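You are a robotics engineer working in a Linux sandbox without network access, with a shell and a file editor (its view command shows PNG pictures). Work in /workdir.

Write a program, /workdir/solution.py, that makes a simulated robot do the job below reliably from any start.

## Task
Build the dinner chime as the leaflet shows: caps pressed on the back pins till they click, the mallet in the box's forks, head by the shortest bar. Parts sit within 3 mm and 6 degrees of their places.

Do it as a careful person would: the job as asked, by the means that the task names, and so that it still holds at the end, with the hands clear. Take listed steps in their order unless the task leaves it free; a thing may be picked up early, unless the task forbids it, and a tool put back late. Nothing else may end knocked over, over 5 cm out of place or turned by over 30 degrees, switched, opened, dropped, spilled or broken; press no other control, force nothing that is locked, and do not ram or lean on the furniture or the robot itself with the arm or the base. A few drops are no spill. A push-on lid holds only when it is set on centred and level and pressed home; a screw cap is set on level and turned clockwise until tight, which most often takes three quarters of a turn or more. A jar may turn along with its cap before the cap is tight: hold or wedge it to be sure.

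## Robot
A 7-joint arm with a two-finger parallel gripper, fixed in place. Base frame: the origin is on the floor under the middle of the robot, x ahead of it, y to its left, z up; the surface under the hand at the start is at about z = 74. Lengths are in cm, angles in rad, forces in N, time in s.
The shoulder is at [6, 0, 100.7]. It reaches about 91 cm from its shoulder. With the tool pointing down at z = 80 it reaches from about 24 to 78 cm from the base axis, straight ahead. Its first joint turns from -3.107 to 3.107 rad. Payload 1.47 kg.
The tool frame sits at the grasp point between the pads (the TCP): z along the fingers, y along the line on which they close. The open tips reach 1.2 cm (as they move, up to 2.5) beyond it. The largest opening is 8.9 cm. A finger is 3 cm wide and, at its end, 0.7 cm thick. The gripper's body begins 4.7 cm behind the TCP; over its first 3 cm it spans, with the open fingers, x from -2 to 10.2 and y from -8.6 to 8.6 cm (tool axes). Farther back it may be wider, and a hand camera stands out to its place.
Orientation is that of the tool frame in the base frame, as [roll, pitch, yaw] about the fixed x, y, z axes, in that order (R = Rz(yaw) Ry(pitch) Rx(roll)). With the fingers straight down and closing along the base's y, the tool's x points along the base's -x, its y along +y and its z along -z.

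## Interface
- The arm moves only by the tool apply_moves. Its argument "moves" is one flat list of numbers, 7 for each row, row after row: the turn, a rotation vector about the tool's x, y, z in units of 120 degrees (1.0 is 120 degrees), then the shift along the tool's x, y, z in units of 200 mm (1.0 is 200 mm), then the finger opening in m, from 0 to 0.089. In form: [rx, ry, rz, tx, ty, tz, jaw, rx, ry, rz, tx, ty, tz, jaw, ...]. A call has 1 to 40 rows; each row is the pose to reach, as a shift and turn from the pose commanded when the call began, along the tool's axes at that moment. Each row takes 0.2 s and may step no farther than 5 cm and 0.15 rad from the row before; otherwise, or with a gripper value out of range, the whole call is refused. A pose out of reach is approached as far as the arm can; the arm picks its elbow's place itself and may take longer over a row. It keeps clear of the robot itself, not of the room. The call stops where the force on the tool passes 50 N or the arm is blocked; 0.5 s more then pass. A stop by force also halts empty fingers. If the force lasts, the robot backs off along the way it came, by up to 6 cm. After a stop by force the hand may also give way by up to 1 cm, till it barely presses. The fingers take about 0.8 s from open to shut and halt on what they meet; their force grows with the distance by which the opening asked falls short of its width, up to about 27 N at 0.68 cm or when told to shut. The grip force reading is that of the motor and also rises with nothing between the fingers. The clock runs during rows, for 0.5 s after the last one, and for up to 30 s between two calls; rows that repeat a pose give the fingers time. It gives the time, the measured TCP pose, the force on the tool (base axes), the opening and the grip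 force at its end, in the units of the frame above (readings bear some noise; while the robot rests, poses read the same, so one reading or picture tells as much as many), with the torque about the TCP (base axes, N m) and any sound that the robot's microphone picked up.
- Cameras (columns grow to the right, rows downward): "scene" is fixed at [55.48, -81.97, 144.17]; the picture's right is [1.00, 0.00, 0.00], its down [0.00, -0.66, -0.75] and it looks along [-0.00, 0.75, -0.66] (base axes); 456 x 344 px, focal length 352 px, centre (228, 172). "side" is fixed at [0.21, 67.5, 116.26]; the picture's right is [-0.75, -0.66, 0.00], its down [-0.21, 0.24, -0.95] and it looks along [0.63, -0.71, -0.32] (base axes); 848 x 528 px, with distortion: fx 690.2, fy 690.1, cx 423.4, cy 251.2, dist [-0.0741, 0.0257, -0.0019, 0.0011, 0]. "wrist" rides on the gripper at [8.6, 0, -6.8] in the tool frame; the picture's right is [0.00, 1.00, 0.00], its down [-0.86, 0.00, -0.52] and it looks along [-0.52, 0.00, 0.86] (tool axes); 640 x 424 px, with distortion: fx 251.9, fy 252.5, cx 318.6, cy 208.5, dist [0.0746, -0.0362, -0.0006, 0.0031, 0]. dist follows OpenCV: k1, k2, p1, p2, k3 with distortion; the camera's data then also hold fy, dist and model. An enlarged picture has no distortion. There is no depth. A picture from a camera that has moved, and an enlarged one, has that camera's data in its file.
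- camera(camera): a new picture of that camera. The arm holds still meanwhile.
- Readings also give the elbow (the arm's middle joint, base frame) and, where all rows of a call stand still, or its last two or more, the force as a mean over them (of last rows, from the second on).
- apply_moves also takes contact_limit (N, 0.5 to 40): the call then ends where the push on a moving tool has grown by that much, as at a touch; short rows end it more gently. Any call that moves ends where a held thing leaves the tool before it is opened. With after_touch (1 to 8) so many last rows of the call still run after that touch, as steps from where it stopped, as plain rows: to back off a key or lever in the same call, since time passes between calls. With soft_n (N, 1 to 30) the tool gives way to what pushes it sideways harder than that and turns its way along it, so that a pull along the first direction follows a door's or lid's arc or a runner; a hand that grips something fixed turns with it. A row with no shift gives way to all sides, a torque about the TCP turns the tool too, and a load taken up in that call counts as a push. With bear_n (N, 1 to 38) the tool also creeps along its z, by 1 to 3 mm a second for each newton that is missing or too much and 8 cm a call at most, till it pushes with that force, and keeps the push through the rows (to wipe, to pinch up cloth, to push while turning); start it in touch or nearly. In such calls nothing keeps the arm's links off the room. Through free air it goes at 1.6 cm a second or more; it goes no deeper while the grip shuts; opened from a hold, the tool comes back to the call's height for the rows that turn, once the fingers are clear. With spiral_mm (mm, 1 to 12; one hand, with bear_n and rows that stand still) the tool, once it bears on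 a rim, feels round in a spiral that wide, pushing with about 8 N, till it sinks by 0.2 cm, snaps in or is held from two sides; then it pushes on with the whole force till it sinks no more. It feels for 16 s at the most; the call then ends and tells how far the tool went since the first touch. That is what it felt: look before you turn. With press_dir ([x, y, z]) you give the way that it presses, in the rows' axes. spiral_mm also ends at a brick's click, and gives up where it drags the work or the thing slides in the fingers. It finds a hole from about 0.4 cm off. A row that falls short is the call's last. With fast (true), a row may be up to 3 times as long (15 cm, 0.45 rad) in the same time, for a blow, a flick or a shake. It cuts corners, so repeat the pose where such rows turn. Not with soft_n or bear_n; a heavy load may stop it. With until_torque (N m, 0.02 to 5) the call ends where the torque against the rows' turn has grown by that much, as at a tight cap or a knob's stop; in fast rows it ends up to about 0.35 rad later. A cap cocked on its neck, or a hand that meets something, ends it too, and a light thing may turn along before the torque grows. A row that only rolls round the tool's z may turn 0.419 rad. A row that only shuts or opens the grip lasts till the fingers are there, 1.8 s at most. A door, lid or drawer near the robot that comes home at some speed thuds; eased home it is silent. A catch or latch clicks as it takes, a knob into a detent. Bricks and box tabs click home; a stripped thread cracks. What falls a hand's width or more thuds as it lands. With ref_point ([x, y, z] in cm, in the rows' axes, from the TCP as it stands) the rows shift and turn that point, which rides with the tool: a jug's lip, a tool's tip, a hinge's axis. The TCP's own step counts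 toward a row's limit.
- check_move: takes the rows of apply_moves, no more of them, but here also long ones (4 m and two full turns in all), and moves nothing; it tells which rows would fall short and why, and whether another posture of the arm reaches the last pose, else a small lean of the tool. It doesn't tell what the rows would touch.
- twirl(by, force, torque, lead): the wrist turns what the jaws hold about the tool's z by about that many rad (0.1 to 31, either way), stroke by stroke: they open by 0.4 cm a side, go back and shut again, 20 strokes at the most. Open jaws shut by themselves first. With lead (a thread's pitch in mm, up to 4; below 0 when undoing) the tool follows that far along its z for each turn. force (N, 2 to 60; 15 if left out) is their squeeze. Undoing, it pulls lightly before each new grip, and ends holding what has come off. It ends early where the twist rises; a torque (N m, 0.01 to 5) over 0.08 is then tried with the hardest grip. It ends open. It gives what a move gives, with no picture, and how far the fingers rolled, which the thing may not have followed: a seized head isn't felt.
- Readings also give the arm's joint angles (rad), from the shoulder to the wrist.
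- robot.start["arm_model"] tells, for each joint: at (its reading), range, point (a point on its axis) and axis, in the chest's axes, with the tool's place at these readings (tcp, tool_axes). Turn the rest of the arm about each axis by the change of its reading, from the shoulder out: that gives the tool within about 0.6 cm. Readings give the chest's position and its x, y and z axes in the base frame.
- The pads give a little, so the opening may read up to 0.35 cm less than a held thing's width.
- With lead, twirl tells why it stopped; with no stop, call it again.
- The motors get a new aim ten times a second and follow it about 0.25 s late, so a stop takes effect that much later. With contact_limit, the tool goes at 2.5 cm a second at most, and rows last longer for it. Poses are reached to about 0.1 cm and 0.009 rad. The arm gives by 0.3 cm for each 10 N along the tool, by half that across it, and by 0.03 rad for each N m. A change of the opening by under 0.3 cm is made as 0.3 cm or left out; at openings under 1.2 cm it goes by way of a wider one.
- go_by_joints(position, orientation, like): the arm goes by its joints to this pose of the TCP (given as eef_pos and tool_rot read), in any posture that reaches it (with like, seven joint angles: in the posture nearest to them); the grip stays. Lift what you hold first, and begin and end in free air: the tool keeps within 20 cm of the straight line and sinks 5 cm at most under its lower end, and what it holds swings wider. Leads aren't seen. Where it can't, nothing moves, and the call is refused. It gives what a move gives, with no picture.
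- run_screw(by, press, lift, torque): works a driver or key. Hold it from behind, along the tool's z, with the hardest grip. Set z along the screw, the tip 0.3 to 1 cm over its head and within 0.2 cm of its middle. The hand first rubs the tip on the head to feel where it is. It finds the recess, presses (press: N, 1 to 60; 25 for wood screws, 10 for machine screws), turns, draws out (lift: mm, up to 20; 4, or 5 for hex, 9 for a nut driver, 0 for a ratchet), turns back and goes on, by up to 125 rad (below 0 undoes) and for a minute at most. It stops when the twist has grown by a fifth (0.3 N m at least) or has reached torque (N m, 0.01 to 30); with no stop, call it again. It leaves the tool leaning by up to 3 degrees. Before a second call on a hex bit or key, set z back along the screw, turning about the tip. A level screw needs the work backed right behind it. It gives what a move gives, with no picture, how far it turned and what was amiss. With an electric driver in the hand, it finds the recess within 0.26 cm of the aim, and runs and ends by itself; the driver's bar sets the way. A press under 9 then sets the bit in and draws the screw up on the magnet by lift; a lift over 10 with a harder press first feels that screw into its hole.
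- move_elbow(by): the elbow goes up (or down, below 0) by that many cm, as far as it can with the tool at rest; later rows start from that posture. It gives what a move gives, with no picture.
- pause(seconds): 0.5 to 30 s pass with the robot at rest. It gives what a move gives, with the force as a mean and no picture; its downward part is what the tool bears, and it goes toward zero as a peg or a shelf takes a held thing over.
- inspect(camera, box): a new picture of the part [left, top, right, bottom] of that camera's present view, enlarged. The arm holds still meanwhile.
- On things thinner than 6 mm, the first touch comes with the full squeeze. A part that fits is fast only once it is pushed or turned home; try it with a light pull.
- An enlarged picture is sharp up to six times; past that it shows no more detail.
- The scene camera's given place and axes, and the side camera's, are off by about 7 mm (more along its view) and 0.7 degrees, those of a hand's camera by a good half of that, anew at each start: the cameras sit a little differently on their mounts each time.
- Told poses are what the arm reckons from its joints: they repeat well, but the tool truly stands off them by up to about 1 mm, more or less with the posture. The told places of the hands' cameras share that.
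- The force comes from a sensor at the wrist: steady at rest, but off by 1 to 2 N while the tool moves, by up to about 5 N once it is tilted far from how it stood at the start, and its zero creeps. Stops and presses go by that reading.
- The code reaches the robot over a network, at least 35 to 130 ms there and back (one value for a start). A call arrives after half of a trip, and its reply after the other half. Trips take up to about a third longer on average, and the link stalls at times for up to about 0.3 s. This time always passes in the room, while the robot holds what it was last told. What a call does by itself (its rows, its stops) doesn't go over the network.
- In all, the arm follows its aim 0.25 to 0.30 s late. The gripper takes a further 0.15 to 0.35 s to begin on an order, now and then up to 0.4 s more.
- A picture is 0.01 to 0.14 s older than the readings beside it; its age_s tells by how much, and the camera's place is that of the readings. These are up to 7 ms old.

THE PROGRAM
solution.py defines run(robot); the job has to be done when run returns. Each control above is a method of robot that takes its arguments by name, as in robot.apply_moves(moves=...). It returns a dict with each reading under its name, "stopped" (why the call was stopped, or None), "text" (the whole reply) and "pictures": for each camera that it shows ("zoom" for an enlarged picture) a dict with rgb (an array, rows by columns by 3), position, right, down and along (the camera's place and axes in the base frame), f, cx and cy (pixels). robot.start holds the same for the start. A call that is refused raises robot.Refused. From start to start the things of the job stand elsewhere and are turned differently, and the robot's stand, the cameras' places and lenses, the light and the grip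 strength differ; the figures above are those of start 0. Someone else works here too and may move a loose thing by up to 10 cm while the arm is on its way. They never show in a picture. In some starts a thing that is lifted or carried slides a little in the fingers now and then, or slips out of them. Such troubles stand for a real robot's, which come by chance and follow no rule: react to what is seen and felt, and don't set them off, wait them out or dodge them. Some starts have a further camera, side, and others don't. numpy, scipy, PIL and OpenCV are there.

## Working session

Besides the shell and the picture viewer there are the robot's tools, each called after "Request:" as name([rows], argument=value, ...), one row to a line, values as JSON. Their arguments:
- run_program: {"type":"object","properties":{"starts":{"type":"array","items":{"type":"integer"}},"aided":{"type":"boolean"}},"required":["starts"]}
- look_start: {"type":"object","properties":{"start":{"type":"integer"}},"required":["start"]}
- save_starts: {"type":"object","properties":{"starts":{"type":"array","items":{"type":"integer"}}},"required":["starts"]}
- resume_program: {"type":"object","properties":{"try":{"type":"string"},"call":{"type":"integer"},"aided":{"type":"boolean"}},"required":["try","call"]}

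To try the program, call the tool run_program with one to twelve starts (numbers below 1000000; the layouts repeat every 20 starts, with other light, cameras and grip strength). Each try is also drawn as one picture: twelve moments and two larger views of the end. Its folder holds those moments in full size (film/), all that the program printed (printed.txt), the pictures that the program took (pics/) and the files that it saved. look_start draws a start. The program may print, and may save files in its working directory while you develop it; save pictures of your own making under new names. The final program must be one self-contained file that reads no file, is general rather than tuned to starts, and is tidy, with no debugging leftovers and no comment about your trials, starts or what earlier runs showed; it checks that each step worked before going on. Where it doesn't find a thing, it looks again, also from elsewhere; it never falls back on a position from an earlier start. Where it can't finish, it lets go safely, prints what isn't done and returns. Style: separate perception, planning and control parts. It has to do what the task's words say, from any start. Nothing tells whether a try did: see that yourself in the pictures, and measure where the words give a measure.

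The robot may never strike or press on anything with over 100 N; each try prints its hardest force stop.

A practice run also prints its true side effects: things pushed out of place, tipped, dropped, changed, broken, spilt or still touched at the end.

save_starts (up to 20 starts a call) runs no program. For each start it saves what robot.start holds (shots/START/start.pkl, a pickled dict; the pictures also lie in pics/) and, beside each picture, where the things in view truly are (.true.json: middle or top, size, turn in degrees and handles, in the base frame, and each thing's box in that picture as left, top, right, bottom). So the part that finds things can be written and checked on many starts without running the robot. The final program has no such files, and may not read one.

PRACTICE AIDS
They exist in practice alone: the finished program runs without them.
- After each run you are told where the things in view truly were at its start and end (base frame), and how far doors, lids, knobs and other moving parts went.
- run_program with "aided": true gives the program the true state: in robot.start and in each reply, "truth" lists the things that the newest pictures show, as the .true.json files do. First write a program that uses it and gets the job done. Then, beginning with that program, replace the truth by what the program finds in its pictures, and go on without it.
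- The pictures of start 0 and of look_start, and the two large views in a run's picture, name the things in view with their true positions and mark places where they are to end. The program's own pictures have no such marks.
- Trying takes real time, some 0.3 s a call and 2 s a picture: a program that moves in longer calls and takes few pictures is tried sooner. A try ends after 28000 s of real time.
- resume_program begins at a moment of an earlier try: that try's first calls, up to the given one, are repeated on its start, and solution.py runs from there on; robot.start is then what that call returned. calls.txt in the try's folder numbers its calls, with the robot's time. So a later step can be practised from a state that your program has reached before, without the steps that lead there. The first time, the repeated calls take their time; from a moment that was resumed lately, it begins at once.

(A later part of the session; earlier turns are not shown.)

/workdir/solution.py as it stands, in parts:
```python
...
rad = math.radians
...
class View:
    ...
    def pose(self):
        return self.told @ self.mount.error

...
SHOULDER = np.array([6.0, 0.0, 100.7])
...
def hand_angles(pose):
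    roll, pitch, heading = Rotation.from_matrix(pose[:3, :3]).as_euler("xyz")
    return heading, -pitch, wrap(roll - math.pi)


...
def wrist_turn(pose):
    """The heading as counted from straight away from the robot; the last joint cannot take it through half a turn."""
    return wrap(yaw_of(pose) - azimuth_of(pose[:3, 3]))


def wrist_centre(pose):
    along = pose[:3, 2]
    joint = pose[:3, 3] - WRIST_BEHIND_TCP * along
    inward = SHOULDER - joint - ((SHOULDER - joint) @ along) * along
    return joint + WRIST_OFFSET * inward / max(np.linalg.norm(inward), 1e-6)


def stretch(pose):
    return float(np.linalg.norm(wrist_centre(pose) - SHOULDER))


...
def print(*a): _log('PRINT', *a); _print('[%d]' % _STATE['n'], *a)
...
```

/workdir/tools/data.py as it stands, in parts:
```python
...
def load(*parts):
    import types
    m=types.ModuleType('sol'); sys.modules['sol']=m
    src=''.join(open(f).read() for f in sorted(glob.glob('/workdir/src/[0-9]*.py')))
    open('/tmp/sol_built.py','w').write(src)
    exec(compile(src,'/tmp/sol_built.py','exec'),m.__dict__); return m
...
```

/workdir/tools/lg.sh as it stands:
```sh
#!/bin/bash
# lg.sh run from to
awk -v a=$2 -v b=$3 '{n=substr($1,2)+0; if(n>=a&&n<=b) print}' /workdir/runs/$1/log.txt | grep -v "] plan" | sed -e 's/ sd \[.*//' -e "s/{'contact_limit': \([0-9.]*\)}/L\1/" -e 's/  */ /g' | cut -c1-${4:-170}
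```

Request:
run_program(starts=[46,41,44,45,47,49], aided=true)

```text
start 46: the program ran to its end; ended at 525 s after 353 calls; force stops 0; side effects: none; picture: runs/016_start46/film.png
truly, at the start (base frame, cm): sound box middle [61.7, -8.9, 77.5], turned -88.0 degrees; cushion strip middle [61.6, -25.2, 74.5], turned 0.0 degrees; cushion strip middle [51.3, -30.5, 74.5], turned -7.0 degrees; longest chime bar middle [54.6, 18.7, 75.7], turned -123.0 degrees; long chime bar middle [60.7, 28.0, 75.7], turned -123.0 degrees; short chime bar middle [51.5, 14.0, 75.7], turned -123.0 degrees; shortest chime bar middle [57.7, 23.3, 75.7], turned -123.0 degrees; mallet middle [67.7, -47.5, 76.5], turned -16.0 degrees; pin cap middle [56.1, -41.0, 74.8], turned -108.0 degrees; pin cap middle [57.6, -37.1, 74.8], turned -30.0 degrees; pin cap middle [71.5, -30.7, 74.8], turned -94.0 degrees; pin cap middle [81.0, -26.5, 74.8], turned -87.0 degrees; bar rest middle [56.1, 21.0, 74.7], turned -123.0 degrees
truly, at the end (base frame, cm): sound box middle [56.3, -6.3, 77.5], turned -89.0 degrees; cushion strip middle [62.2, -6.2, 78.9], turned 86.0 degrees; cushion strip middle [53.4, -6.4, 78.9], turned 97.0 degrees; longest chime bar middle [57.6, 2.1, 79.7], turned -88.0 degrees; long chime bar middle [57.7, -3.5, 79.7], turned -89.0 degrees; short chime bar middle [57.9, -9.0, 79.7], turned -88.0 degrees; shortest chime bar middle [58.1, -14.6, 79.7], turned -89.0 degrees; mallet middle [67.7, -47.5, 76.5], turned -16.0 degrees; pin cap middle [62.4, -3.3, 81.0], turned -68.0 degrees; pin cap middle [62.8, 2.3, 81.0], turned 24.0 degrees; pin cap middle [62.0, -8.9, 81.0], turned -75.0 degrees; pin cap middle [54.6, -13.5, 80.8], turned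 76.0 degrees; leaflet middle [89.7, -1.0, 87.3], turned -90.0 degrees; bar rest middle [56.1, 21.0, 74.7], turned -123.0 degrees; mallet holder middle [67.4, -47.4, 75.6], turned -16.0 degrees
[147] cap of the longest bar: it slipped out of the fingers
[200] cap of the long bar: it slipped out of the fingers
[253] cap of the short bar: it slipped out of the fingers
[306] cap of the shortest bar: it slipped out of the fingers
solution.py:1825: UserWarning: Gimbal lock detected. Setting third angle to zero since it is not possible to uniquely determine all angles.
  r = f(*a, **k); show(r, *a, **k); return r
[336] cap of the shortest bar: a move was refused: it found no way there; nothing moved
[337] cap of the shortest bar: a move was refused: it found no way there; nothing moved
[338] cap of the shortest bar: a move was refused: it found no way there; nothing moved
[339] cap of the shortest bar: a move was refused: it found no way there; nothing moved
[340] cap of the shortest bar: a move was refused: it found no way there; nothing moved
[341] cap of the shortest bar: a move was refused: it found no way there; nothing moved
[341] Not done (the cap of the shortest bar could not be seated): cap of the shortest bar, mallet
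t 525 calls 346 done 9

start 41: the program ran to its end; ended at 798 s after 541 calls; force stops 0; side effects: none; picture: runs/016_start41/film.png
truly, at the start (base frame, cm): sound box middle [65.8, -4.9, 77.5], turned -85.0 degrees; cushion strip middle [40.4, -21.3, 74.5], turned -29.0 degrees; cushion strip middle [68.4, -25.7, 74.5], turned -16.0 degrees; longest chime bar middle [70.1, 24.3, 75.7], turned -84.0 degrees; long chime bar middle [68.8, 35.5, 75.7], turned -84.0 degrees; short chime bar middle [70.7, 18.8, 75.7], turned -84.0 degrees; shortest chime bar middle [69.5, 29.9, 75.7], turned -84.0 degrees; mallet middle [69.2, -45.4, 76.5], turned -27.0 degrees; pin cap middle [40.0, -29.7, 74.8], turned -94.0 degrees; pin cap middle [53.9, -29.6, 74.8], turned 92.0 degrees; pin cap middle [56.4, -34.7, 74.8], turned -73.0 degrees; pin cap middle [76.3, -36.0, 74.8], turned -83.0 degrees
truly, at the end (base frame, cm): sound box middle [65.8, -4.9, 77.5], turned -85.0 degrees; cushion strip middle [71.7, -4.4, 78.9], turned 89.0 degrees; cushion strip middle [62.9, -5.2, 78.9], turned -79.0 degrees; longest chime bar middle [66.6, 3.6, 79.7], turned -85.0 degrees; long chime bar middle [67.0, -2.0, 79.7], turned -85.0 degrees; short chime bar middle [67.6, -7.5, 79.7], turned -85.0 degrees; shortest chime bar middle [68.1, -13.1, 79.7], turned -85.0 degrees; mallet middle [55.0, -5.9, 80.3], turned -85.0 degrees; pin cap middle [71.8, -1.6, 81.0], turned -166.0 degrees; pin cap middle [71.8, 4.1, 81.0], turned 124.0 degrees; pin cap middle [71.6, -12.8, 81.0], turned 16.0 degrees; pin cap middle [71.7, -7.2, 81.0], turned -60.0 degrees; leaflet middle [93.1, -5.1, 87.3], turned -83.0 degrees; bar rest middle [69.8, 27.1, 74.7],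 turned -84.0 degrees
[165] cap of the longest bar: it slipped out of the fingers
[218] cap of the long bar: it slipped out of the fingers
solution.py:1825: UserWarning: Gimbal lock detected. Setting third angle to zero since it is not possible to uniquely determine all angles.
  r = f(*a, **k); show(r, *a, **k); return r
[281] cap of the long bar: it slipped out of the fingers
[397] cap of the short bar: it slipped out of the fingers
[479] cap of the shortest bar: it slipped out of the fingers
[541] The dinner chime is built.
t 798 calls 541 done 11

start 44: the program ran to its end; ended at 312 s after 193 calls; force stops 0; side effects: none; picture: runs/016_start44/film.png
truly, at the start (base frame, cm): sound box middle [52.9, -46.8, 77.5], turned -138.0 degrees; cushion strip middle [34.5, -64.4, 74.5], turned 130.0 degrees; cushion strip middle [24.8, -31.6, 74.5], turned -118.0 degrees; longest chime bar middle [63.0, -17.0, 75.7], turned -142.0 degrees; long chime bar middle [71.8, -10.1, 75.7], turned -142.0 degrees; short chime bar middle [58.6, -20.5, 75.7], turned -142.0 degrees; shortest chime bar middle [67.4, -13.6, 75.7], turned -142.0 degrees; mallet middle [26.0, -79.5, 76.5], turned -84.0 degrees; pin cap middle [13.3, -62.6, 74.8], turned 78.0 degrees; pin cap middle [29.0, -50.5, 74.8], turned 0.0 degrees; pin cap middle [21.1, -55.5, 74.8], turned -26.0 degrees; pin cap middle [40.9, -77.7, 74.8], turned -156.0 degrees; mallet holder middle [26.0, -79.2, 75.6], turned -84.0 degrees
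truly, at the end (base frame, cm): sound box middle [52.8, -46.8, 77.5], turned -138.0 degrees; cushion strip middle [51.0, -44.6, 78.9], turned -132.0 degrees; cushion strip middle [56.8, -51.2, 78.9], turned 37.0 degrees; longest chime bar middle [60.0, -42.2, 79.7], turned -138.0 degrees; long chime bar middle [55.9, -46.0, 79.7], turned -138.0 degrees; short chime bar middle [51.8, -49.8, 79.7], turned -138.0 degrees; shortest chime bar middle [47.7, -53.6, 79.7], turned -138.0 degrees; mallet middle [26.0, -79.5, 76.5], turned -84.0 degrees; pin cap middle [13.3, -62.6, 74.8], turned 78.0 degrees; pin cap middle [46.6, -32.3, 74.8], turned 80.0 degrees; pin cap middle [21.1, -55.5, 74.8], turned -26.0 degrees; pin cap middle [40.9, -77.7, 74.8], turned -156.0 degrees; bar rest middle [65.2, -15.3, 74.7], turned -142.0 degrees; leaflet middle [68.8, -67.7, 87.3], turned -130.0 degrees
[145] cap of the longest bar: it slipped out of the fingers
[176] cap of the longest bar: a move was refused: it found no way there; nothing moved
[177] cap of the longest bar: a move was refused: it found no way there; nothing moved
[178] cap of the longest bar: a move was refused: it found no way there; nothing moved
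[179] cap of the longest bar: a move was refused: it found no way there; nothing moved
[180] cap of the longest bar: a move was refused: it found no way there; nothing moved
[181] cap of the longest bar: a move was refused: it found no way there; nothing moved
[181] Not done (the cap of the longest bar could not be seated): cap of the longest bar, cap of the long bar, cap of the short bar, cap of the shortest bar, mallet
t 312 calls 186 done 6

start 45: the program ran to its end; ended at 1403 s after 1059 calls; force stops 0; side effects: none; picture: runs/016_start45/film.png
truly, at the start (base frame, cm): sound box middle [66.9, -9.3, 77.5], turned 3.0 degrees; cushion strip middle [40.1, -21.2, 74.5], turned 111.0 degrees; cushion strip middle [74.6, -26.9, 74.5], turned 0.0 degrees; longest chime bar middle [52.2, 18.1, 75.7], turned -104.0 degrees; long chime bar middle [55.0, 29.0, 75.7], turned -104.0 degrees; short chime bar middle [50.9, 12.7, 75.7], turned -104.0 degrees; shortest chime bar middle [53.6, 23.5, 75.7], turned -104.0 degrees; mallet middle [53.8, -43.6, 76.5], turned 7.0 degrees; pin cap middle [59.1, -31.2, 74.8], turned -69.0 degrees; pin cap middle [54.0, -36.1, 74.8], turned -66.0 degrees; pin cap middle [59.5, -38.3, 74.8], turned -87.0 degrees; pin cap middle [73.9, -39.8, 74.8], turned -107.0 degrees; bar rest middle [52.9, 20.8, 74.7], turned -104.0 degrees
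truly, at the end (base frame, cm): sound box middle [67.0, -9.4, 77.5], turned 3.0 degrees; cushion strip middle [66.8, -3.5, 78.9], turned 177.0 degrees; cushion strip middle [67.2, -12.3, 78.9], turned 8.0 degrees; longest chime bar middle [59.9, -8.4, 80.0], turned 168.0 degrees; long chime bar middle [64.2, -8.1, 79.7], turned -178.0 degrees; short chime bar middle [69.8, -7.8, 79.7], turned -177.0 degrees; shortest chime bar middle [75.4, -7.5, 79.7], turned 3.0 degrees; mallet middle [67.6, -20.3, 80.3], turned 3.0 degrees; pin cap middle [63.9, -3.3, 81.0], turned -55.0 degrees; pin cap middle [58.3, -3.0, 81.0], turned -55.0 degrees; pin cap middle [69.5, -3.6, 81.0], turned -69.0 degrees; pin cap middle [75.2, -3.9, 81.0], turned -76.0 degrees; leaflet middle [93.2, -2.3, 87.3], turned -89.0 degrees; bar rest middle [52.9, 20.8, 74.7], turned -104.0 degrees
[168] cap of the longest bar: it slipped out of the fingers
[391] cap of the longest bar: the part could not be taken
[618] cap of the longest bar: the part could not be taken
[886] cap of the long bar: it slipped out of the fingers
[939] cap of the short bar: it slipped out of the fingers
[992] cap of the shortest bar: it slipped out of the fingers
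[1059] Not seen in place: longest bar
t 1403 calls 1059 done 11

start 47: the program ran to its end; ended at 958 s after 696 calls; force stops 0; side effects: none; picture: runs/016_start47/film.png
truly, at the start (base frame, cm): sound box middle [66.5, 6.6, 77.5], turned -176.0 degrees; cushion strip middle [43.9, 5.1, 74.5], turned 78.0 degrees; cushion strip middle [61.9, -10.3, 74.5], turned 1.0 degrees; longest chime bar middle [57.9, 36.5, 75.7], turned -109.0 degrees; long chime bar middle [61.5, 47.1, 75.7], turned -109.0 degrees; short chime bar middle [56.0, 31.2, 75.7], turned -109.0 degrees; shortest chime bar middle [59.7, 41.8, 75.7], turned -109.0 degrees; mallet middle [52.9, -27.7, 76.5], turned 21.0 degrees; pin cap middle [55.3, -14.6, 74.8], turned -124.0 degrees; pin cap middle [70.2, -17.3, 74.8], turned -85.0 degrees; pin cap middle [75.8, -13.6, 74.8], turned -72.0 degrees; pin cap middle [65.8, -23.1, 74.8], turned 24.0 degrees; bar rest middle [58.8, 39.2, 74.7], turned -109.0 degrees
truly, at the end (base frame, cm): sound box middle [66.5, 6.6, 77.5], turned -176.0 degrees; cushion strip middle [67.0, 0.6, 78.9], turned -1.0 degrees; cushion strip middle [66.2, 9.4, 78.9], turned 10.0 degrees; longest chime bar middle [75.0, 5.6, 79.7], turned -176.0 degrees; long chime bar middle [69.4, 5.3, 79.7], turned -175.0 degrees; short chime bar middle [63.9, 4.8, 79.7], turned -176.0 degrees; shortest chime bar middle [58.3, 4.4, 79.7], turned -176.0 degrees; mallet middle [65.8, 17.4, 80.3], turned -175.0 degrees; pin cap middle [69.7, 0.6, 81.0], turned -91.0 degrees; pin cap middle [75.4, 0.5, 81.0], turned -60.0 degrees; pin cap middle [58.5, 0.9, 81.0], turned 135.0 degrees; pin cap middle [64.1, 0.7, 81.0], turned 51.0 degrees; leaflet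 middle [95.0, 20.2, 87.3], turned -95.0 degrees; bar rest middle [58.8, 39.2, 74.7], turned -109.0 degrees; mallet holder middle [52.7, -27.8, 75.6], turned 21.0 degrees
[141] cap of the longest bar: it slipped out of the fingers
[195] cap of the long bar: it slipped out of the fingers
[248] cap of the short bar: it slipped out of the fingers
[461] cap of the shortest bar: the part could not be taken
solution.py:1825: UserWarning: Gimbal lock detected. Setting third angle to zero since it is not possible to uniquely determine all angles.
  r = f(*a, **k); show(r, *a, **k); return r
[624] cap of the shortest bar: it slipped out of the fingers
[696] The dinner chime is built.
t 958 calls 696 done 11

start 49: the program ran to its end; ended at 1137 s after 729 calls; force stops 0; side effects: none; picture: runs/016_start49/film.png
truly, at the start (base frame, cm): sound box middle [64.0, 2.8, 77.5], turned -88.0 degrees; cushion strip middle [42.9, -0.2, 74.5], turned -107.0 degrees; cushion strip middle [58.5, -17.2, 74.5], turned 178.0 degrees; longest chime bar middle [55.6, 30.0, 75.7], turned -85.0 degrees; long chime bar middle [54.5, 41.2, 75.7], turned -85.0 degrees; short chime bar middle [56.1, 24.5, 75.7], turned -85.0 degrees; shortest chime bar middle [55.1, 35.6, 75.7], turned -85.0 degrees; mallet middle [55.9, -36.1, 76.5], turned -29.0 degrees; pin cap middle [44.1, -23.4, 74.8], turned -128.0 degrees; pin cap middle [70.0, -24.0, 74.8], turned 113.0 degrees; pin cap middle [64.1, -24.1, 74.8], turned -104.0 degrees; pin cap middle [80.9, -33.3, 74.8], turned 29.0 degrees; bar rest middle [55.3, 32.8, 74.7], turned -85.0 degrees
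truly, at the end (base frame, cm): sound box middle [63.7, 2.8, 77.5], turned -88.0 degrees; cushion strip middle [69.6, 3.0, 78.9], turned -94.0 degrees; cushion strip middle [60.8, 2.7, 78.9], turned -82.0 degrees; longest chime bar middle [64.8, 11.2, 79.7], turned -88.0 degrees; long chime bar middle [65.1, 5.6, 79.7], turned -88.0 degrees; short chime bar middle [65.4, 0.0, 79.7], turned -88.0 degrees; shortest chime bar middle [65.6, -5.6, 79.7], turned -88.0 degrees; mallet middle [52.9, 2.3, 80.3], turned -88.0 degrees; pin cap middle [69.8, 5.8, 81.0], turned 83.0 degrees; pin cap middle [69.1, -5.4, 81.0], turned -156.0 degrees; pin cap middle [70.1, 11.4, 81.0], turned -69.0 degrees; pin cap middle [69.4, 0.2, 81.0], turned 57.0 degrees; leaflet middle [90.6, 10.7, 87.3], turned -95.0 degrees; bar rest middle [55.3, 32.8, 74.7], turned -85.0 degrees; mallet holder middle [55.7, -35.9, 75.6], turned -29.0 degrees
[49] front cushion strip: it slipped out of the fingers
[80] front cushion strip: it slipped out of the fingers
[184] cap of the longest bar: it slipped out of the fingers
[238] cap of the long bar: it slipped out of the fingers
solution.py:1825: UserWarning: Gimbal lock detected. Setting third angle to zero since it is not possible to uniquely determine all angles.
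  r = f(*a, **k); show(r, *a, **k); return r
[445] cap of the short bar: it slipped out of the fingers
[563] cap of the shortest bar: it slipped out of the fingers
[631] cap of the shortest bar: it slipped out of the fingers
[729] The dinner chime is built.
t 1136 calls 729 done 11
```

```bash
cd /workdir && tools/lg.sh 016_start46 318 338 250 | grep -v "follow\|update"; grep "^\[32[0-9].*plan" runs/016_start46/log.txt | cut -c1-200; echo; tools/lg.sh 016_start44 160 178 250| grep -v "follow\|update"; grep "^\[16[0-9].*plan" runs/016_start44/log.txt | cut -c1-200
```

```text
[318 482s] apply 6 [54.18, -13.92, 91.68] F [0.5, -0.2, 0.2] o 8.89 g 0.0 J 0.7 2.7 -0.2 -0.3 0.2 e130 
[321 484s] apply 5 [53.93, -13.85, 101.92] F [0.2, -0.8, 0.5] o 8.89 g 0.0 J -0.5 2.5 -0.7 0.1 0.5 e130 
[322 486s] go_by 0 {'position': [54.04739875882493, -13.836454477591733, 101.98], 'orientation': [3.141592653589793, -0.2617993877991494, -0.280388595546086], 'like': [-0.280388595546086, 0.0, 0.0, 2.1, 0.0, 0.8, 0.0]} [54.05, -13.89, 101.97] F [-0.2
[323 488s] apply 6 [57.87, -24.3, 92.74] F [-0.1, -0.4, 0.0] o 8.89 g 0.0 J -0.1 2.1 0.1 0.6 -0.3 e129 
[325 488s] lumps [(array([ 66.15, -17.38, 79.15]), 130)]
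[325 488s] anyhow (66.10 -17.38 79.25|15.3 88.4 -165.3) tilt 88 sup 0.85 seen 1.00 err 0.82
[325 488s] TRUE pin cap [66.0, -17.4, 79.2] tilt 87 yaw -82.0
[325 488s] -- take
[326 494s] apply 8 [65.26, -17.39, 86.96] F [-0.1, -0.6, 0.8] o 4.88 g 0.0 J 1.3 2.2 0.7 -0.6 -1.5 e115 
[329 496s] apply 7 L6.0 [65.23, -17.46, 84.49] F [0.0, -0.5, 0.7] o 2.88 g 0.0 J 1.3 2.2 0.6 -0.6 -1.5 e113 
[331 498s] apply 2 L6.0 [65.27, -17.4, 83.86] F [0.5, -0.3, 0.4] o 2.88 g 0.1 J 1.3 2.2 0.6 -0.6 -1.5 e113 
[332 500s] apply 8 L4.0 [65.33, -17.55, 81.59] F [0.4, -0.5, 0.4] o 2.88 g 0.1 J 1.2 2.2 0.6 -0.7 -1.5 e110 
[333 501s] apply 1 [65.33, -17.55, 81.59] F [0.4, -0.3, 0.4] o 1.47 g 24.3 J 1.2 2.2 0.6 -0.7 -1.5 e110 
[334 503s] apply 5 L10.0 [65.33, -17.53, 84.12] F [0.5, -0.9, 0.8] o 1.47 g 24.3 J 1.3 2.2 0.6 -0.6 -1.5 e113 
[334 503s] -- put_down
[335 504s] apply 2 [65.34, -17.47, 87.01] F [0.5, -0.7, 0.2] o 1.47 g 24.1 J 1.3 2.2 0.7 -0.6 -1.5 e115 
[336 506s] apply 8 [53.92, -14.1, 101.88] F [0.3, -1.3, 0.9] o 1.47 g 23.6 J 2.5 2.5 1.3 -0.1 -1.5 e129 
[336 506s] PRINT cap of the shortest bar: a move was refused: it found no way there; nothing moved
[336 506s] -- put_down
[337 507s] apply 1 [53.9, -14.08, 102.06] F [-0.3, -0.3, 0.7] o 1.47 g 23.9 J 2.5 2.5 1.3 -0.1 -1.5 e129 
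[337 507s] PRINT cap of the shortest bar: a move was refused: it found no way there; nothing moved
[337 507s] -- put_down
[338 508s] apply 1 [53.92, -14.07, 101.92] F [0.1, -0.6, 0.2] o 1.47 g 24.6 J 2.5 2.5 1.3 -0.1 -1.5 e129 
[338 508s] PRINT cap of the shortest bar: a move was refused: it found no way there; nothing moved
[338 508s] -- put_down
[325 488s] plan cap (66.10 -17.38 79.25|-179.4 90.0 0.0) None
[325 488s] plan cap (66.10 -17.38 79.25|-179.4 90.0 0.0) ('c6.3', array([-0.65, 55.  ,  0.  ]), 't16 s39.1', '(-1.52 -0.00 1.98|180.0 -35.0 180.0)')

[161 270s] apply 7 [45.14, -31.1, 101.94] F [0.2, 0.0, -0.3] o 8.88 g 0.2 J 0.1 2.6 0.2 0.1 -0.1 e130 
[162 272s] go_by 0 {'position': [45.12326967705728, -31.1347036243522, 101.98], 'orientation': [3.141592653589793, -0.2617993877991494, -0.6721810622300569], 'like': [-0.6721810622300569, 0.0, 0.0, 2.1, 0.0, 0.8, 0.0]} [45.13, -31.16, 102.01] F [0.3,
[163 274s] apply 8 [55.12, -50.74, 94.61] F [0.1, -0.1, 0.0] o 8.88 g 0.1 J -0.0 1.4 0.1 0.8 -0.2 e122 
[165 274s] lumps [(array([ 65.53, -47.5 , 80.89]), 100)]
[165 274s] anyhow (65.52 -47.50 80.95|179.8 0.4 -0.0) tilt 180 sup 0.88 seen 1.00 err 0.96
[165 274s] TRUE pin cap [65.6, -47.6, 80.8] tilt 180 yaw 80.0
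[165 274s] -- take
[166 278s] apply 9 [64.06, -46.8, 86.9] F [0.1, -0.1, 0.0] o 4.88 g 0.1 J 0.7 1.8 0.0 -0.6 -0.6 e114 
[169 280s] apply 5 L6.0 [63.96, -46.61, 85.59] F [0.5, 0.0, 0.0] o 2.88 g 0.1 J 0.7 1.8 -0.0 -0.6 -0.6 e113 
[171 281s] apply 2 L6.0 [64.01, -46.73, 84.93] F [0.6, 0.1, -0.4] o 2.88 g 0.1 J 0.7 1.8 -0.0 -0.6 -0.6 e113 
[172 283s] apply 8 L4.0 [63.98, -46.61, 82.8] F [0.1, 0.0, -0.1] o 2.88 g 0.1 J 0.7 1.8 -0.1 -0.6 -0.6 e111 
[173 284s] apply 1 [63.98, -46.62, 82.81] F [0.2, 0.0, 0.3] o 1.52 g 21.2 J 0.7 1.8 -0.1 -0.6 -0.6 e111 
[174 286s] apply 6 L10.0 [63.97, -46.55, 85.3] F [0.2, -0.1, -0.1] o 1.52 g 21.0 J 0.7 1.8 -0.0 -0.6 -0.6 e113 
[174 286s] -- put_down
[175 287s] apply 1 [63.96, -46.57, 87.0] F [0.2, 0.2, -0.4] o 1.52 g 21.1 J 0.7 1.8 -0.0 -0.6 -0.6 e114 
[176 290s] apply 12 [44.98, -31.22, 101.86] F [0.4, -0.1, -0.4] o 1.52 g 20.6 J 1.1 2.6 -0.9 -0.8 0.7 e129 
[176 290s] PRINT cap of the longest bar: a move was refused: it found no way there; nothing moved
[176 290s] -- put_down
[177 291s] apply 1 [44.99, -31.24, 102.08] F [0.4, 0.2, -0.2] o 1.52 g 20.9 J 1.1 2.6 -0.9 -0.8 0.8 e129 
[177 291s] PRINT cap of the longest bar: a move was refused: it found no way there; nothing moved
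[177 291s] -- put_down
[178 292s] apply 1 [44.99, -31.26, 101.99] F [0.2, 0.0, -0.1] o 1.52 g 20.8 J 1.1 2.6 -0.9 -0.8 0.7 e129 
[178 292s] PRINT cap of the longest bar: a move was refused: it found no way there; nothing moved
[178 292s] -- put_down
[165 274s] plan cap (65.52 -47.50 80.95|180.0 0.0 30.9) None
[165 274s] plan cap (65.52 -47.50 80.95|180.0 0.0 30.9) ('c10.8', array([-29.07,  65.  ,   0.  ]), 't10 s50.8', '(-0.96 -0.00 2.31|61.7 -26.9 -76.3)')
```

```bash
cd /workdir && cat > /tmp/bend.py <<'E'
import sys,pickle,re,glob; sys.path.insert(0,'/workdir')
from solution import *
def wb(pose):
    reach = wrist_centre(pose) - SHOULDER
    length = min(np.linalg.norm(reach), 64.8)
    drop = math.acos((length ** 2 + 35.1 ** 2 - 29.8 ** 2) / (2 * length * 35.1))
    pitch = math.asin(reach[2] / np.linalg.norm(reach)) - drop - KINK
    az=math.atan2(reach[1],reach[0])
    R=Rotation.from_euler('ZY',[az,-pitch]).as_matrix()
    f,s,u=R.T@pose[:3,2]
    return f,s,-u
KINK=rad(float(sys.argv[1]))
rows=[]
for run in glob.glob('runs/016_*'):
    J={}
    for l in open(run+'/log.txt'):
        m=re.match(r'\[(\d+) .* J (\S+) (\S+) (\S+) (\S+) (\S+) e(\d+)',l)
        if m: J[int(m[1])]=[float(x) for x in m.groups()[1:]]
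    for v in pickle.load(open(run+'/views.pkl','rb')):
        if v['n']-1 in J:
            f,s,d=wb(v['tool']); rows.append([*J[v['n']-1],math.atan2(s,d),math.acos(f),d,s,stretch(v['tool']),np.degrees(hand_angles(v['tool'])[1]),np.degrees(wrist_turn(v['tool']))])
A=np.array(rows); print(len(A))
g=A[(abs(A[:,0])<0.2)&(abs(A[:,2])<0.4)]
for lo in np.arange(-0.6,1.6,0.2):
    h=g[(g[:,3]>=lo)&(g[:,3]<lo+0.2)]
    if len(h): print('j6 %.1f n%d model-j6 %.2f sd %.2f'%(lo,len(h),np.mean(np.arcsin(h[:,8])-h[:,3]),np.std(np.arcsin(h[:,8])-h[:,3])))
print('j3 hist',np.histogram(abs(A[:,0]),[0,.2,.5,.8,1.2,1.6,3.2])[0],'elbow',np.percentile(A[:,5],[0,1,5,25,50]))
b=A[:,8]+0.6*abs(A[:,9])
for lo in np.arange(-0.6,1.0,0.1):
    h=A[(b>=lo)&(b<lo+0.1)]
    if len(h): print('bend %.1f n%d j6 min %.1f |j5| max %.1f |j3| max %.1f'%(lo,len(h),h[:,3].min(),abs(h[:,2]).max(),abs(h[:,0]).max()))
E
python /tmp/bend.py 0 2>&1 | grep -v Warn
```

```text
[0] 935
[0] j6 -0.4 n41 model-j6 0.23 sd 0.01
[0] j6 -0.2 n3 model-j6 0.23 sd 0.02
[0] j6 0.0 n2 model-j6 0.22 sd 0.03
[0] j6 0.2 n41 model-j6 0.24 sd 0.02
[0] j6 0.4 n348 model-j6 0.22 sd 0.02
[0] j6 0.6 n78 model-j6 0.22 sd 0.03
[0] j6 0.8 n70 model-j6 0.21 sd 0.03
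[0] j6 1.0 n61 model-j6 0.20 sd 0.04
[0] j6 1.2 n9 model-j6 0.16 sd 0.05
[0] j6 1.4 n3 model-j6 0.10 sd 0.03
[0] j3 hist [615 199  70  34  15   2] elbow [103. 111. 115. 123. 127.]
[0] bend -0.6 n1 j6 min -0.8 |j5| max 0.1 |j3| max 1.2
[0] bend -0.5 n1 j6 min -0.8 |j5| max 0.3 |j3| max 1.3
[0] bend -0.3 n40 j6 min -0.6 |j5| max 0.8 |j3| max 1.5
[0] bend -0.2 n49 j6 min -0.6 |j5| max 0.7 |j3| max 1.3
[0] bend -0.1 n57 j6 min -0.3 |j5| max 0.6 |j3| max 0.7
[0] bend -0.0 n2 j6 min -0.2 |j5| max 0.2 |j3| max 0.2
[0] bend 0.1 n2 j6 min -0.1 |j5| max 0.1 |j3| max 0.1
[0] bend 0.2 n3 j6 min -0.0 |j5| max 1.6 |j3| max 0.5
[0] bend 0.3 n2 j6 min 0.2 |j5| max 1.7 |j3| max 0.2
[0] bend 0.4 n3 j6 min 0.2 |j5| max 1.6 |j3| max 0.2
[0] bend 0.5 n9 j6 min 0.3 |j5| max 0.5 |j3| max 0.3
[0] bend 0.6 n180 j6 min 0.4 |j5| max 0.8 |j3| max 0.7
[0] bend 0.7 n206 j6 min 0.5 |j5| max 1.1 |j3| max 0.9
[0] bend 0.8 n144 j6 min 0.6 |j5| max 1.0 |j3| max 1.1
[0] bend 0.9 n155 j6 min 0.7 |j5| max 1.1 |j3| max 0.9
```

```bash
cd /workdir && grep "anyhow\|TRUE pin cap \[\|\] --\|PRINT\|=====\|FORCED" runs/016_start45/log.txt | awk '{n=substr($1,2)+0; if(n>=160&&n<=890) print}' | cut -c1-120 | grep -v "examine" | head -70
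```

```text
[165 275s] -- seat
[166 276s] FORCED DROP 5
[168 281s] PRINT cap of the longest bar: it slipped out of the fingers
[185 296s] anyhow (59.29 -18.91 79.40|0.1 0.8 0.0) tilt 1 sup 0.75 seen 1.00 err 0.81
[185 296s]    TRUE pin cap [59.2, -18.8, 79.2] tilt 0 yaw -46.0
[185 296s] -- take
[213 327s] anyhow (59.27 -18.90 79.45|-0.3 1.1 -0.0) tilt 1 sup 0.79 seen 1.00 err 0.78
[213 327s]    TRUE pin cap [59.2, -18.8, 79.2] tilt 0 yaw -46.0
[213 327s] -- take
[241 361s] anyhow (59.27 -18.91 79.43|-0.5 0.1 -0.0) tilt 1 sup 0.78 seen 1.00 err 0.71
[241 361s]    TRUE pin cap [59.2, -18.8, 79.2] tilt 0 yaw -46.0
[241 361s] -- take
[269 395s] anyhow (59.27 -18.90 79.38|0.4 0.8 0.0) tilt 1 sup 0.86 seen 1.00 err 0.93
[269 395s]    TRUE pin cap [59.2, -18.8, 79.2] tilt 0 yaw -46.0
[269 395s] -- take
[297 425s] anyhow (59.26 -18.92 79.42|-0.5 0.4 -0.0) tilt 1 sup 0.84 seen 1.00 err 0.70
[297 425s]    TRUE pin cap [59.2, -18.8, 79.2] tilt 0 yaw -46.0
[297 425s] -- take
[325 456s] anyhow (59.26 -18.90 79.41|-0.3 0.5 -0.0) tilt 1 sup 0.85 seen 1.00 err 0.65
[325 456s]    TRUE pin cap [59.2, -18.8, 79.2] tilt 0 yaw -46.0
[325 456s] -- take
[355 494s] anyhow (59.27 -18.91 79.39|0.3 0.5 0.0) tilt 1 sup 0.87 seen 1.00 err 0.84
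[355 494s]    TRUE pin cap [59.2, -18.8, 79.2] tilt 0 yaw -46.0
[355 494s] -- take
[383 526s] anyhow (59.26 -18.89 79.39|0.4 0.6 0.0) tilt 1 sup 0.85 seen 1.00 err 0.76
[383 526s]    TRUE pin cap [59.2, -18.8, 79.2] tilt 0 yaw -46.0
[383 526s] -- take
[391 540s] PRINT cap of the longest bar: the part could not be taken
[411 561s] anyhow (59.26 -18.92 79.38|-0.7 -0.4 0.0) tilt 1 sup 0.85 seen 1.00 err 0.71
[411 561s]    TRUE pin cap [59.2, -18.8, 79.2] tilt 0 yaw -46.0
[411 561s] -- take
[439 591s] anyhow (59.26 -18.91 79.35|-0.0 0.8 0.0) tilt 1 sup 0.87 seen 1.00 err 0.80
[439 591s]    TRUE pin cap [59.2, -18.8, 79.2] tilt 0 yaw -46.0
[439 591s] -- take
[467 624s] anyhow (59.28 -18.91 79.43|0.2 -0.1 0.0) tilt 0 sup 0.78 seen 1.00 err 0.73
[467 624s]    TRUE pin cap [59.2, -18.8, 79.2] tilt 0 yaw -46.0
[467 624s] -- take
[495 655s] anyhow (59.27 -18.91 79.36|-0.4 0.2 -0.0) tilt 0 sup 0.82 seen 1.00 err 0.88
[495 655s]    TRUE pin cap [59.2, -18.8, 79.2] tilt 0 yaw -46.0
[495 655s] -- take
[523 687s] anyhow (59.27 -18.91 79.42|-0.8 0.7 -0.0) tilt 1 sup 0.87 seen 1.00 err 0.73
[523 687s]    TRUE pin cap [59.2, -18.8, 79.2] tilt 0 yaw -46.0
[523 687s] -- take
[554 728s] anyhow (59.42 -18.63 79.41|-0.2 0.1 0.0) tilt 0 sup 0.80 seen 1.00 err 0.57
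[554 728s]    TRUE pin cap [59.3, -18.5, 79.2] tilt 0 yaw -43.0
[554 728s] -- take
[582 762s] anyhow (59.44 -18.62 79.41|-0.1 -0.0 0.0) tilt 0 sup 0.78 seen 1.00 err 0.80
[582 762s]    TRUE pin cap [59.3, -18.5, 79.2] tilt 0 yaw -43.0
[582 762s] -- take
[610 796s] anyhow (59.44 -18.62 79.37|0.2 -0.0 0.0) tilt 0 sup 0.78 seen 1.00 err 0.78
[610 796s]    TRUE pin cap [59.3, -18.5, 79.2] tilt 0 yaw -43.0
[610 796s] -- take
[618 808s] PRINT cap of the longest bar: the part could not be taken
[638 828s] anyhow (59.44 -18.61 79.39|-0.2 -0.3 0.0) tilt 0 sup 0.80 seen 1.00 err 0.71
[638 828s]    TRUE pin cap [59.3, -18.5, 79.2] tilt 0 yaw -43.0
[638 828s] -- take
[668 867s] anyhow (59.44 -18.63 79.44|-0.9 -0.5 0.0) tilt 1 sup 0.78 seen 1.00 err 0.92
[668 867s]    TRUE pin cap [59.3, -18.5, 79.2] tilt 0 yaw -43.0
[668 867s] -- take
[698 904s] anyhow (59.44 -18.66 79.40|1.1 -0.6 -0.0) tilt 1 sup 0.73 seen 1.00 err 0.91
[698 904s]    TRUE pin cap [59.3, -18.5, 79.2] tilt 0 yaw -43.0
[698 904s] -- take
[726 940s] anyhow (59.43 -18.65 79.44|-0.3 -0.1 0.0) tilt 0 sup 0.77 seen 1.00 err 0.82
[726 940s]    TRUE pin cap [59.3, -18.5, 79.2] tilt 0 yaw -43.0
[726 940s] -- take
[754 974s] anyhow (59.43 -18.65 79.40|-0.4 0.0 0.0) tilt 0 sup 0.79 seen 1.00 err 0.72
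[754 974s]    TRUE pin cap [59.3, -18.5, 79.2] tilt 0 yaw -43.0
[754 974s] -- take
[782 1007s] anyhow (59.45 -18.63 79.41|-0.1 -0.1 0.0) tilt 0 sup 0.75 seen 1.00 err 0.79
[782 1007s]    TRUE pin cap [59.3, -18.5, 79.2] tilt 0 yaw -43.0
```

```bash
cd /workdir && tools/lg.sh 016_start45 185 196 200; tools/lg.sh 016_start45 523 535 200;  tools/lg.sh 016_start45 836 878 170 | grep -v "follow\|update\|lumps\|o 8.8"; grep "^\[185.*plan\|^\[523.*plan\|^\[838.*plan" runs/016_start45/log.txt | cut -c1-200
```

```text
[185 296s] lumps [(array([ 59.23, -18.98, 79.34]), 100)]
[185 296s] anyhow (59.29 -18.91 79.40|0.1 0.8 0.0) tilt 1 sup 0.75 seen 1.00 err 0.81
[185 296s] TRUE pin cap [59.2, -18.8, 79.2] tilt 0 yaw -46.0
[185 296s] -- take
[186 301s] apply 8 [59.18, -18.6, 87.11] F [0.0, 0.1, 0.3] o 4.87 g 0.1 J -0.2 2.1 -0.7 0.5 1.4 e128 
[187 301s] update 187 c2(59.2 -31.4 q0.80) c2(59.5 -38.4 q0.80) n 5
[188 301s] follow cap (59.24 -18.85 79.41|-0.0 -0.0 -0.0) <-0.05 0.05 0.00|-0.0 -0.0 -0.0> sup 0.90 seen 1.00 err 0.58
[189 303s] apply 8 L6.0 [58.97, -18.59, 84.61] F [-0.1, 0.2, 0.4] o 2.88 g 0.0 J -0.3 2.1 -0.8 0.4 1.5 e127 
[190 303s] update 190 c2(59.2 -31.4 q0.80) c2(59.5 -38.5 q0.80) n 5
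[190 303s] follow cap (59.26 -18.88 79.41|0.0 0.0 -0.0) <0.02 -0.02 0.00|0.0 0.0 -0.0> sup 0.98 seen 1.00 err 0.57
[191 305s] apply 2 L6.0 [59.11, -18.63, 83.98] F [-0.2, 0.2, 0.6] o 2.88 g 0.0 J -0.3 2.1 -0.8 0.4 1.5 e127 
[192 307s] apply 8 L4.0 [59.14, -18.56, 82.97] F [-0.4, -0.1, 2.5] o 2.88 g 0.3 J -0.3 2.1 -0.8 0.4 1.5 e127 stopped in row 7: TOUCH
[193 308s] apply 1 [59.13, -18.57, 82.94] F [0.1, -0.2, 2.3] o 2.88 g 0.2 J -0.3 2.1 -0.8 0.4 1.5 e127 
[193 308s] -- examine cap [ 59.26 -18.88 79.41]
[194 309s] apply 2 [58.99, -18.54, 86.98] F [-0.3, 0.1, 0.4] o 2.88 g 0.1 J -0.2 2.2 -0.7 0.5 1.4 e128 
[195 311s] apply 8 [51.19, -25.54, 93.29] F [0.0, 0.1, 0.2] o 8.88 g 0.0 J -0.1 2.2 0.1 0.6 -0.3 e130 
[523 687s] lumps [(array([ 59.21, -18.96, 79.4 ]), 104)]
[523 687s] anyhow (59.27 -18.91 79.42|-0.8 0.7 -0.0) tilt 1 sup 0.87 seen 1.00 err 0.73
[523 687s] TRUE pin cap [59.2, -18.8, 79.2] tilt 0 yaw -46.0
[523 687s] -- take
[524 694s] apply 18 [58.59, -20.0, 87.65] F [0.0, -0.1, -0.2] o 4.96 g 0.0 J 0.1 1.3 0.3 1.5 -2.4 e120 
[525 696s] apply 5 [59.46, -19.22, 87.14] F [-0.4, 0.0, -0.2] o 4.96 g 0.0 J 0.1 1.1 0.2 1.6 -2.5 e117 
[526 696s] update 526 n 5
[527 696s] follow cap (59.27 -18.92 79.43|0.0 -0.0 0.0) <0.01 -0.01 0.00|0.0 -0.0 0.0> sup 0.96 seen 1.00 err 0.48
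[528 698s] apply 6 L6.0 [59.36, -19.1, 85.23] F [-0.4, 0.1, -0.3] o 2.83 g 0.1 J 0.1 1.1 0.2 1.6 -2.6 e116 
[529 698s] update 529 n 5
[529 698s] follow cap (59.25 -18.88 79.43|-0.0 -0.0 0.0) <-0.02 0.04 0.00|-0.0 -0.0 0.0> sup 0.70 seen 1.00 err 0.43
[530 699s] apply 2 L6.0 [59.31, -19.23, 84.54] F [-0.4, -0.1, -0.4] o 2.83 g 0.0 J 0.1 1.2 0.2 1.6 -2.6 e116 
[531 702s] apply 8 L4.0 [59.42, -19.15, 82.4] F [-0.3, -0.7, 1.6] o 2.83 g 0.1 J 0.1 1.2 0.2 1.5 -2.6 e116 
[532 703s] apply 1 [59.6, -19.18, 82.7] F [0.3, -0.4, 5.8] o 0.0 g 21.8 J 0.1 1.2 0.2 1.5 -2.6 e116 
[533 705s] apply 1 [59.6, -19.18, 82.72] F [-0.4, 0.0, -0.2] o 2.88 g 0.0 J 0.1 1.2 0.2 1.5 -2.6 e116 
[533 705s] -- examine cap [ 59.25 -18.88 79.43]
[534 706s] apply 2 [59.42, -19.13, 86.65] F [-0.2, -0.1, -0.5] o 2.88 g 0.1 J 0.2 1.1 0.2 1.6 -2.6 e117 
[535 710s] apply 18 [52.08, -24.97, 92.59] F [0.1, 0.1, 0.7] o 8.88 g 0.0 J -0.1 2.2 0.3 0.6 -0.7 e130 
[838 1072s] anyhow (59.44 -18.65 79.40|-0.8 -0.4 0.0) tilt 1 sup 0.78 seen 1.00 err 0.93
[838 1072s] TRUE pin cap [59.3, -18.5, 79.2] tilt 0 yaw -43.0
[838 1072s] -- take
[839 1080s] apply 20 [59.52, -18.65, 87.03] F [0.3, 0.2, -0.5] o 4.87 g 0.1 J 0.1 1.6 0.2 1.2 -2.3 e123 
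[842 1082s] apply 8 L6.0 [59.37, -18.5, 84.39] F [0.3, 0.4, -0.5] o 2.88 g 0.1 J 0.1 1.6 0.2 1.1 -2.3 e123 
[844 1084s] apply 2 L6.0 [59.36, -18.53, 83.82] F [0.5, 0.0, -0.6] o 2.88 g 0.0 J 0.1 1.6 0.2 1.1 -2.3 e122 
[845 1086s] apply 8 L4.0 [59.43, -18.62, 81.86] F [0.2, -0.2, 1.9] o 2.88 g 0.3 J 0.1 1.6 0.1 1.1 -2.3 e122 
[846 1088s] apply 1 [59.49, -18.48, 81.87] F [1.6, 0.9, 2.1] o 1.55 g 27.6 J 0.1 1.6 0.1 1.1 -2.3 e122 
[847 1090s] apply 6 L10.0 [59.41, -18.61, 84.19] F [0.2, 0.0, -0.8] o 1.55 g 28.0 J 0.1 1.6 0.1 1.1 -2.3 e122 
[847 1090s] -- seat
[848 1090s] apply 2 [59.38, -18.57, 87.06] F [0.2, 0.3, -0.7] o 1.55 g 28.0 J 0.1 1.6 0.1 1.2 -2.3 e123 
[849 1093s] apply 8 [58.49, -3.16, 87.13] F [0.3, 0.3, -0.7] o 1.55 g 27.7 J 0.2 1.9 0.2 1.0 -2.0 e126 
[851 1093s] in_hand cap (-0.87 0.02 2.47|-177.2 -14.7 -10.9) <-0.16 0.01 -0.36|-0.0 -0.0 -0.0> sup 0.66 seen 1.00 err 0.50
[851 1093s] TRUE pin cap in tool [-0.69 -0.04 2.59] est-true [ 0.09 -0.2 0.07] tilt 1 est 0.2
[851 1093s] fit_box box (67.19 -9.57 78.63|0.0 0.0 2.8) <0.04 -0.07 0.16|0.0 0.0 0.1> sup 0.79 seen 0.34 err 0.74
[852 1095s] apply 6 L6.0 [58.41, -2.92, 85.32] F [0.3, 0.2, -0.3] o 1.55 g 27.6 J 0.2 1.9 0.2 0.9 -2.0 e126 
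[854 1095s] in_hand cap (-0.87 0.02 2.47|-177.2 -14.7 -10.9) <-0.00 0.00 0.00|-0.0 -0.0 0.0> sup 0.64 seen 1.00 err 0.54
[854 1095s] TRUE pin cap in tool [-0.68 -0.1 2.54] est-true [ 0.14 -0.19 0.02] tilt 1 est 0.2
[854 1095s] fit_box box (67.21 -9.58 78.61|0.0 0.0 2.7) <0.01 -0.01 0.14|0.0 0.0 -0.1> sup 0.82 seen 0.28 err 0.71
[855 1097s] apply 3 [58.42, -3.01, 85.28] F [0.8, 0.2, 2.7] o 1.55 g 28.1 J 0.2 1.9 0.2 1.0 -2.0 e126 
[856 1098s] apply 10 L4.0 [58.4, -3.05, 85.26] F [-0.3, -0.3, 0.1] o 1.55 g 27.8 J 0.2 1.9 0.2 1.0 -2.0 e126 stopped in row 3: TOUCH
[857 1101s] apply 12 {'bear_n': 6.0, 'press_dir': [-0.26094404485486866, 0.0063641979344379596, 0.9653329490074559]} [58.46, -2.99, 85.21] F [-0.4, -0.2, 5.9] o 1.55 g 28
[858 1118s] apply 3 {'bear_n': 6.0, 'press_dir': [-0.25997856061618985, 0.001537888572657825, 0.9656131642219218], 'spiral_mm': 5} [58.88, -2.69, 84.56] F [-0.2, -0.2, 0.
[858 1118s] -- press_home
[859 1120s] apply 3 L8.0 [58.95, -2.7, 84.54] F [0.5, -0.2, 0.8] o 1.55 g 27.7 J 0.2 1.9 0.2 0.9 -2.0 e126 stopped in row 3: TOUCH
[860 1122s] apply 5 L12.0 [59.07, -2.75, 84.44] F [-0.4, 0.1, 10.8] o 1.6 g 27.7 J 0.2 1.9 0.2 0.9 -2.0 e126 
[861 1123s] apply 3 [58.86, -2.61, 84.51] F [0.2, 0.3, -0.4] o 1.6 g 28.2 J 0.2 1.9 0.2 0.9 -2.0 e126 
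[862 1124s] apply 4 L6.0 [58.51, -3.12, 85.28] F [0.1, 0.2, -0.5] o 1.6 g 27.8 J 0.2 1.9 0.2 0.9 -2.0 e126 
[864 1124s] in_hand cap (-0.82 -0.01 2.47|-177.2 -14.7 -10.9) <0.05 0.02 0.00|-0.0 -0.0 0.0> sup 0.50 seen 1.00 err 0.54
[864 1124s] TRUE pin cap in tool [-0.67 -0.1 2.53] est-true [ 0.11 -0.15 0.01] tilt 7 est 0.2
[864 1124s] fit_box box (67.20 -9.57 78.62|0.0 0.0 2.7) <-0.01 0.01 0.15|0.0 0.0 0.0> sup 0.78 seen 0.30 err 0.69
[865 1126s] apply 3 [58.38, -2.97, 85.18] F [0.3, 0.3, -0.7] o 1.6 g 27.8 J 0.2 1.9 0.2 0.9 -2.0 e126 
[866 1129s] apply 9 L4.0 [58.41, -3.02, 83.71] F [-0.8, 0.6, 1.7] o 1.6 g 28.2 J 0.2 1.9 0.2 0.9 -2.0 e126 stopped in row 9: TOUCH
[866 1129s] -- press_home
[867 1130s] apply 3 L8.0 [58.42, -3.02, 83.5] F [-0.4, 0.6, 0.8] o 1.6 g 27.8 J 0.2 1.9 0.2 0.9 -2.0 e126 stopped in row 3: TOUCH
[868 1132s] apply 5 L12.0 [58.41, -3.01, 83.47] F [-1.3, 0.5, 1.3] o 1.6 g 28.7 J 0.2 1.9 0.2 0.9 -2.0 e126 stopped in row 5: TOUCH
[869 1134s] apply 6 L16.0 [58.39, -3.01, 83.44] F [-1.7, 0.6, 1.4] o 1.55 g 27.9 J 0.2 1.9 0.2 0.9 -2.0 e126 stopped in row 6: TOUCH
[870 1136s] apply 8 L20.0 [58.41, -3.02, 83.38] F [-1.8, 0.6, 0.8] o 1.55 g 28.0 J 0.2 1.9 0.2 0.9 -2.0 e125 stopped in row 8: TOUCH
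[871 1139s] apply 9 L25.0 [58.4, -3.02, 83.11] F [-4.9, 0.9, 3.7] o 1.55 g 28.1 J 0.2 1.9 0.2 0.9 -2.0 e125 heard: snap / stopped in row 9: TOUCH
[872 1141s] apply 1 [58.47, -3.12, 83.15] F [-0.1, -0.6, 1.2] o 2.56 g 0.0 J 0.2 1.9 0.2 0.9 -2.0 e126 
[873 1142s] apply 6 [58.48, -3.09, 86.93] F [0.1, 0.5, -0.5] o 2.56 g 0.2 J 0.2 1.9 0.2 1.0 -2.0 e126 
[873 1142s] ===== cap of the long bar table_z 74.07
[873 1142s] -- take
[874 1143s] apply 1 [58.46, -3.08, 87.06] F [-0.1, 0.4, -0.6] o 2.56 g 0.1 J 0.2 1.9 0.2 1.0 -2.0 e126 
[875 1146s] apply 9 [59.2, -31.47, 86.91] F [0.4, 0.4, -0.4] o 4.87 g 0.0 J 0.0 1.5 0.3 1.1 -1.8 e122 
[878 1150s] apply 17 L6.0 [59.23, -31.27, 79.9] F [0.3, 0.5, -0.3] o 2.88 g 0.0 J 0.0 1.5 0.3 1.0 -1.8 e120 
[185 296s] plan cap (59.29 -18.91 79.40|0.0 0.0 -8.8) ('c5.4', array([-60.,  30.,   0.]), 't-41 s40.4', '(-0.89 0.00 2.21|-155.8 -18.3 -55.1)')
[523 687s] plan cap (59.27 -18.91 79.42|0.0 0.0 46.9) ('c7.6', array([120.,  30.,   0.]), 't140 s60.1', '(-1.18 0.00 2.72|151.1 -8.3 75.3)')
[838 1072s] plan cap (59.44 -18.65 79.40|0.0 0.0 115.5) ('c9.6', array([105.,  15.,   0.]), 't124 s53.3', '(-0.62 0.00 2.17|-177.2 -14.7 -10.9)')
```

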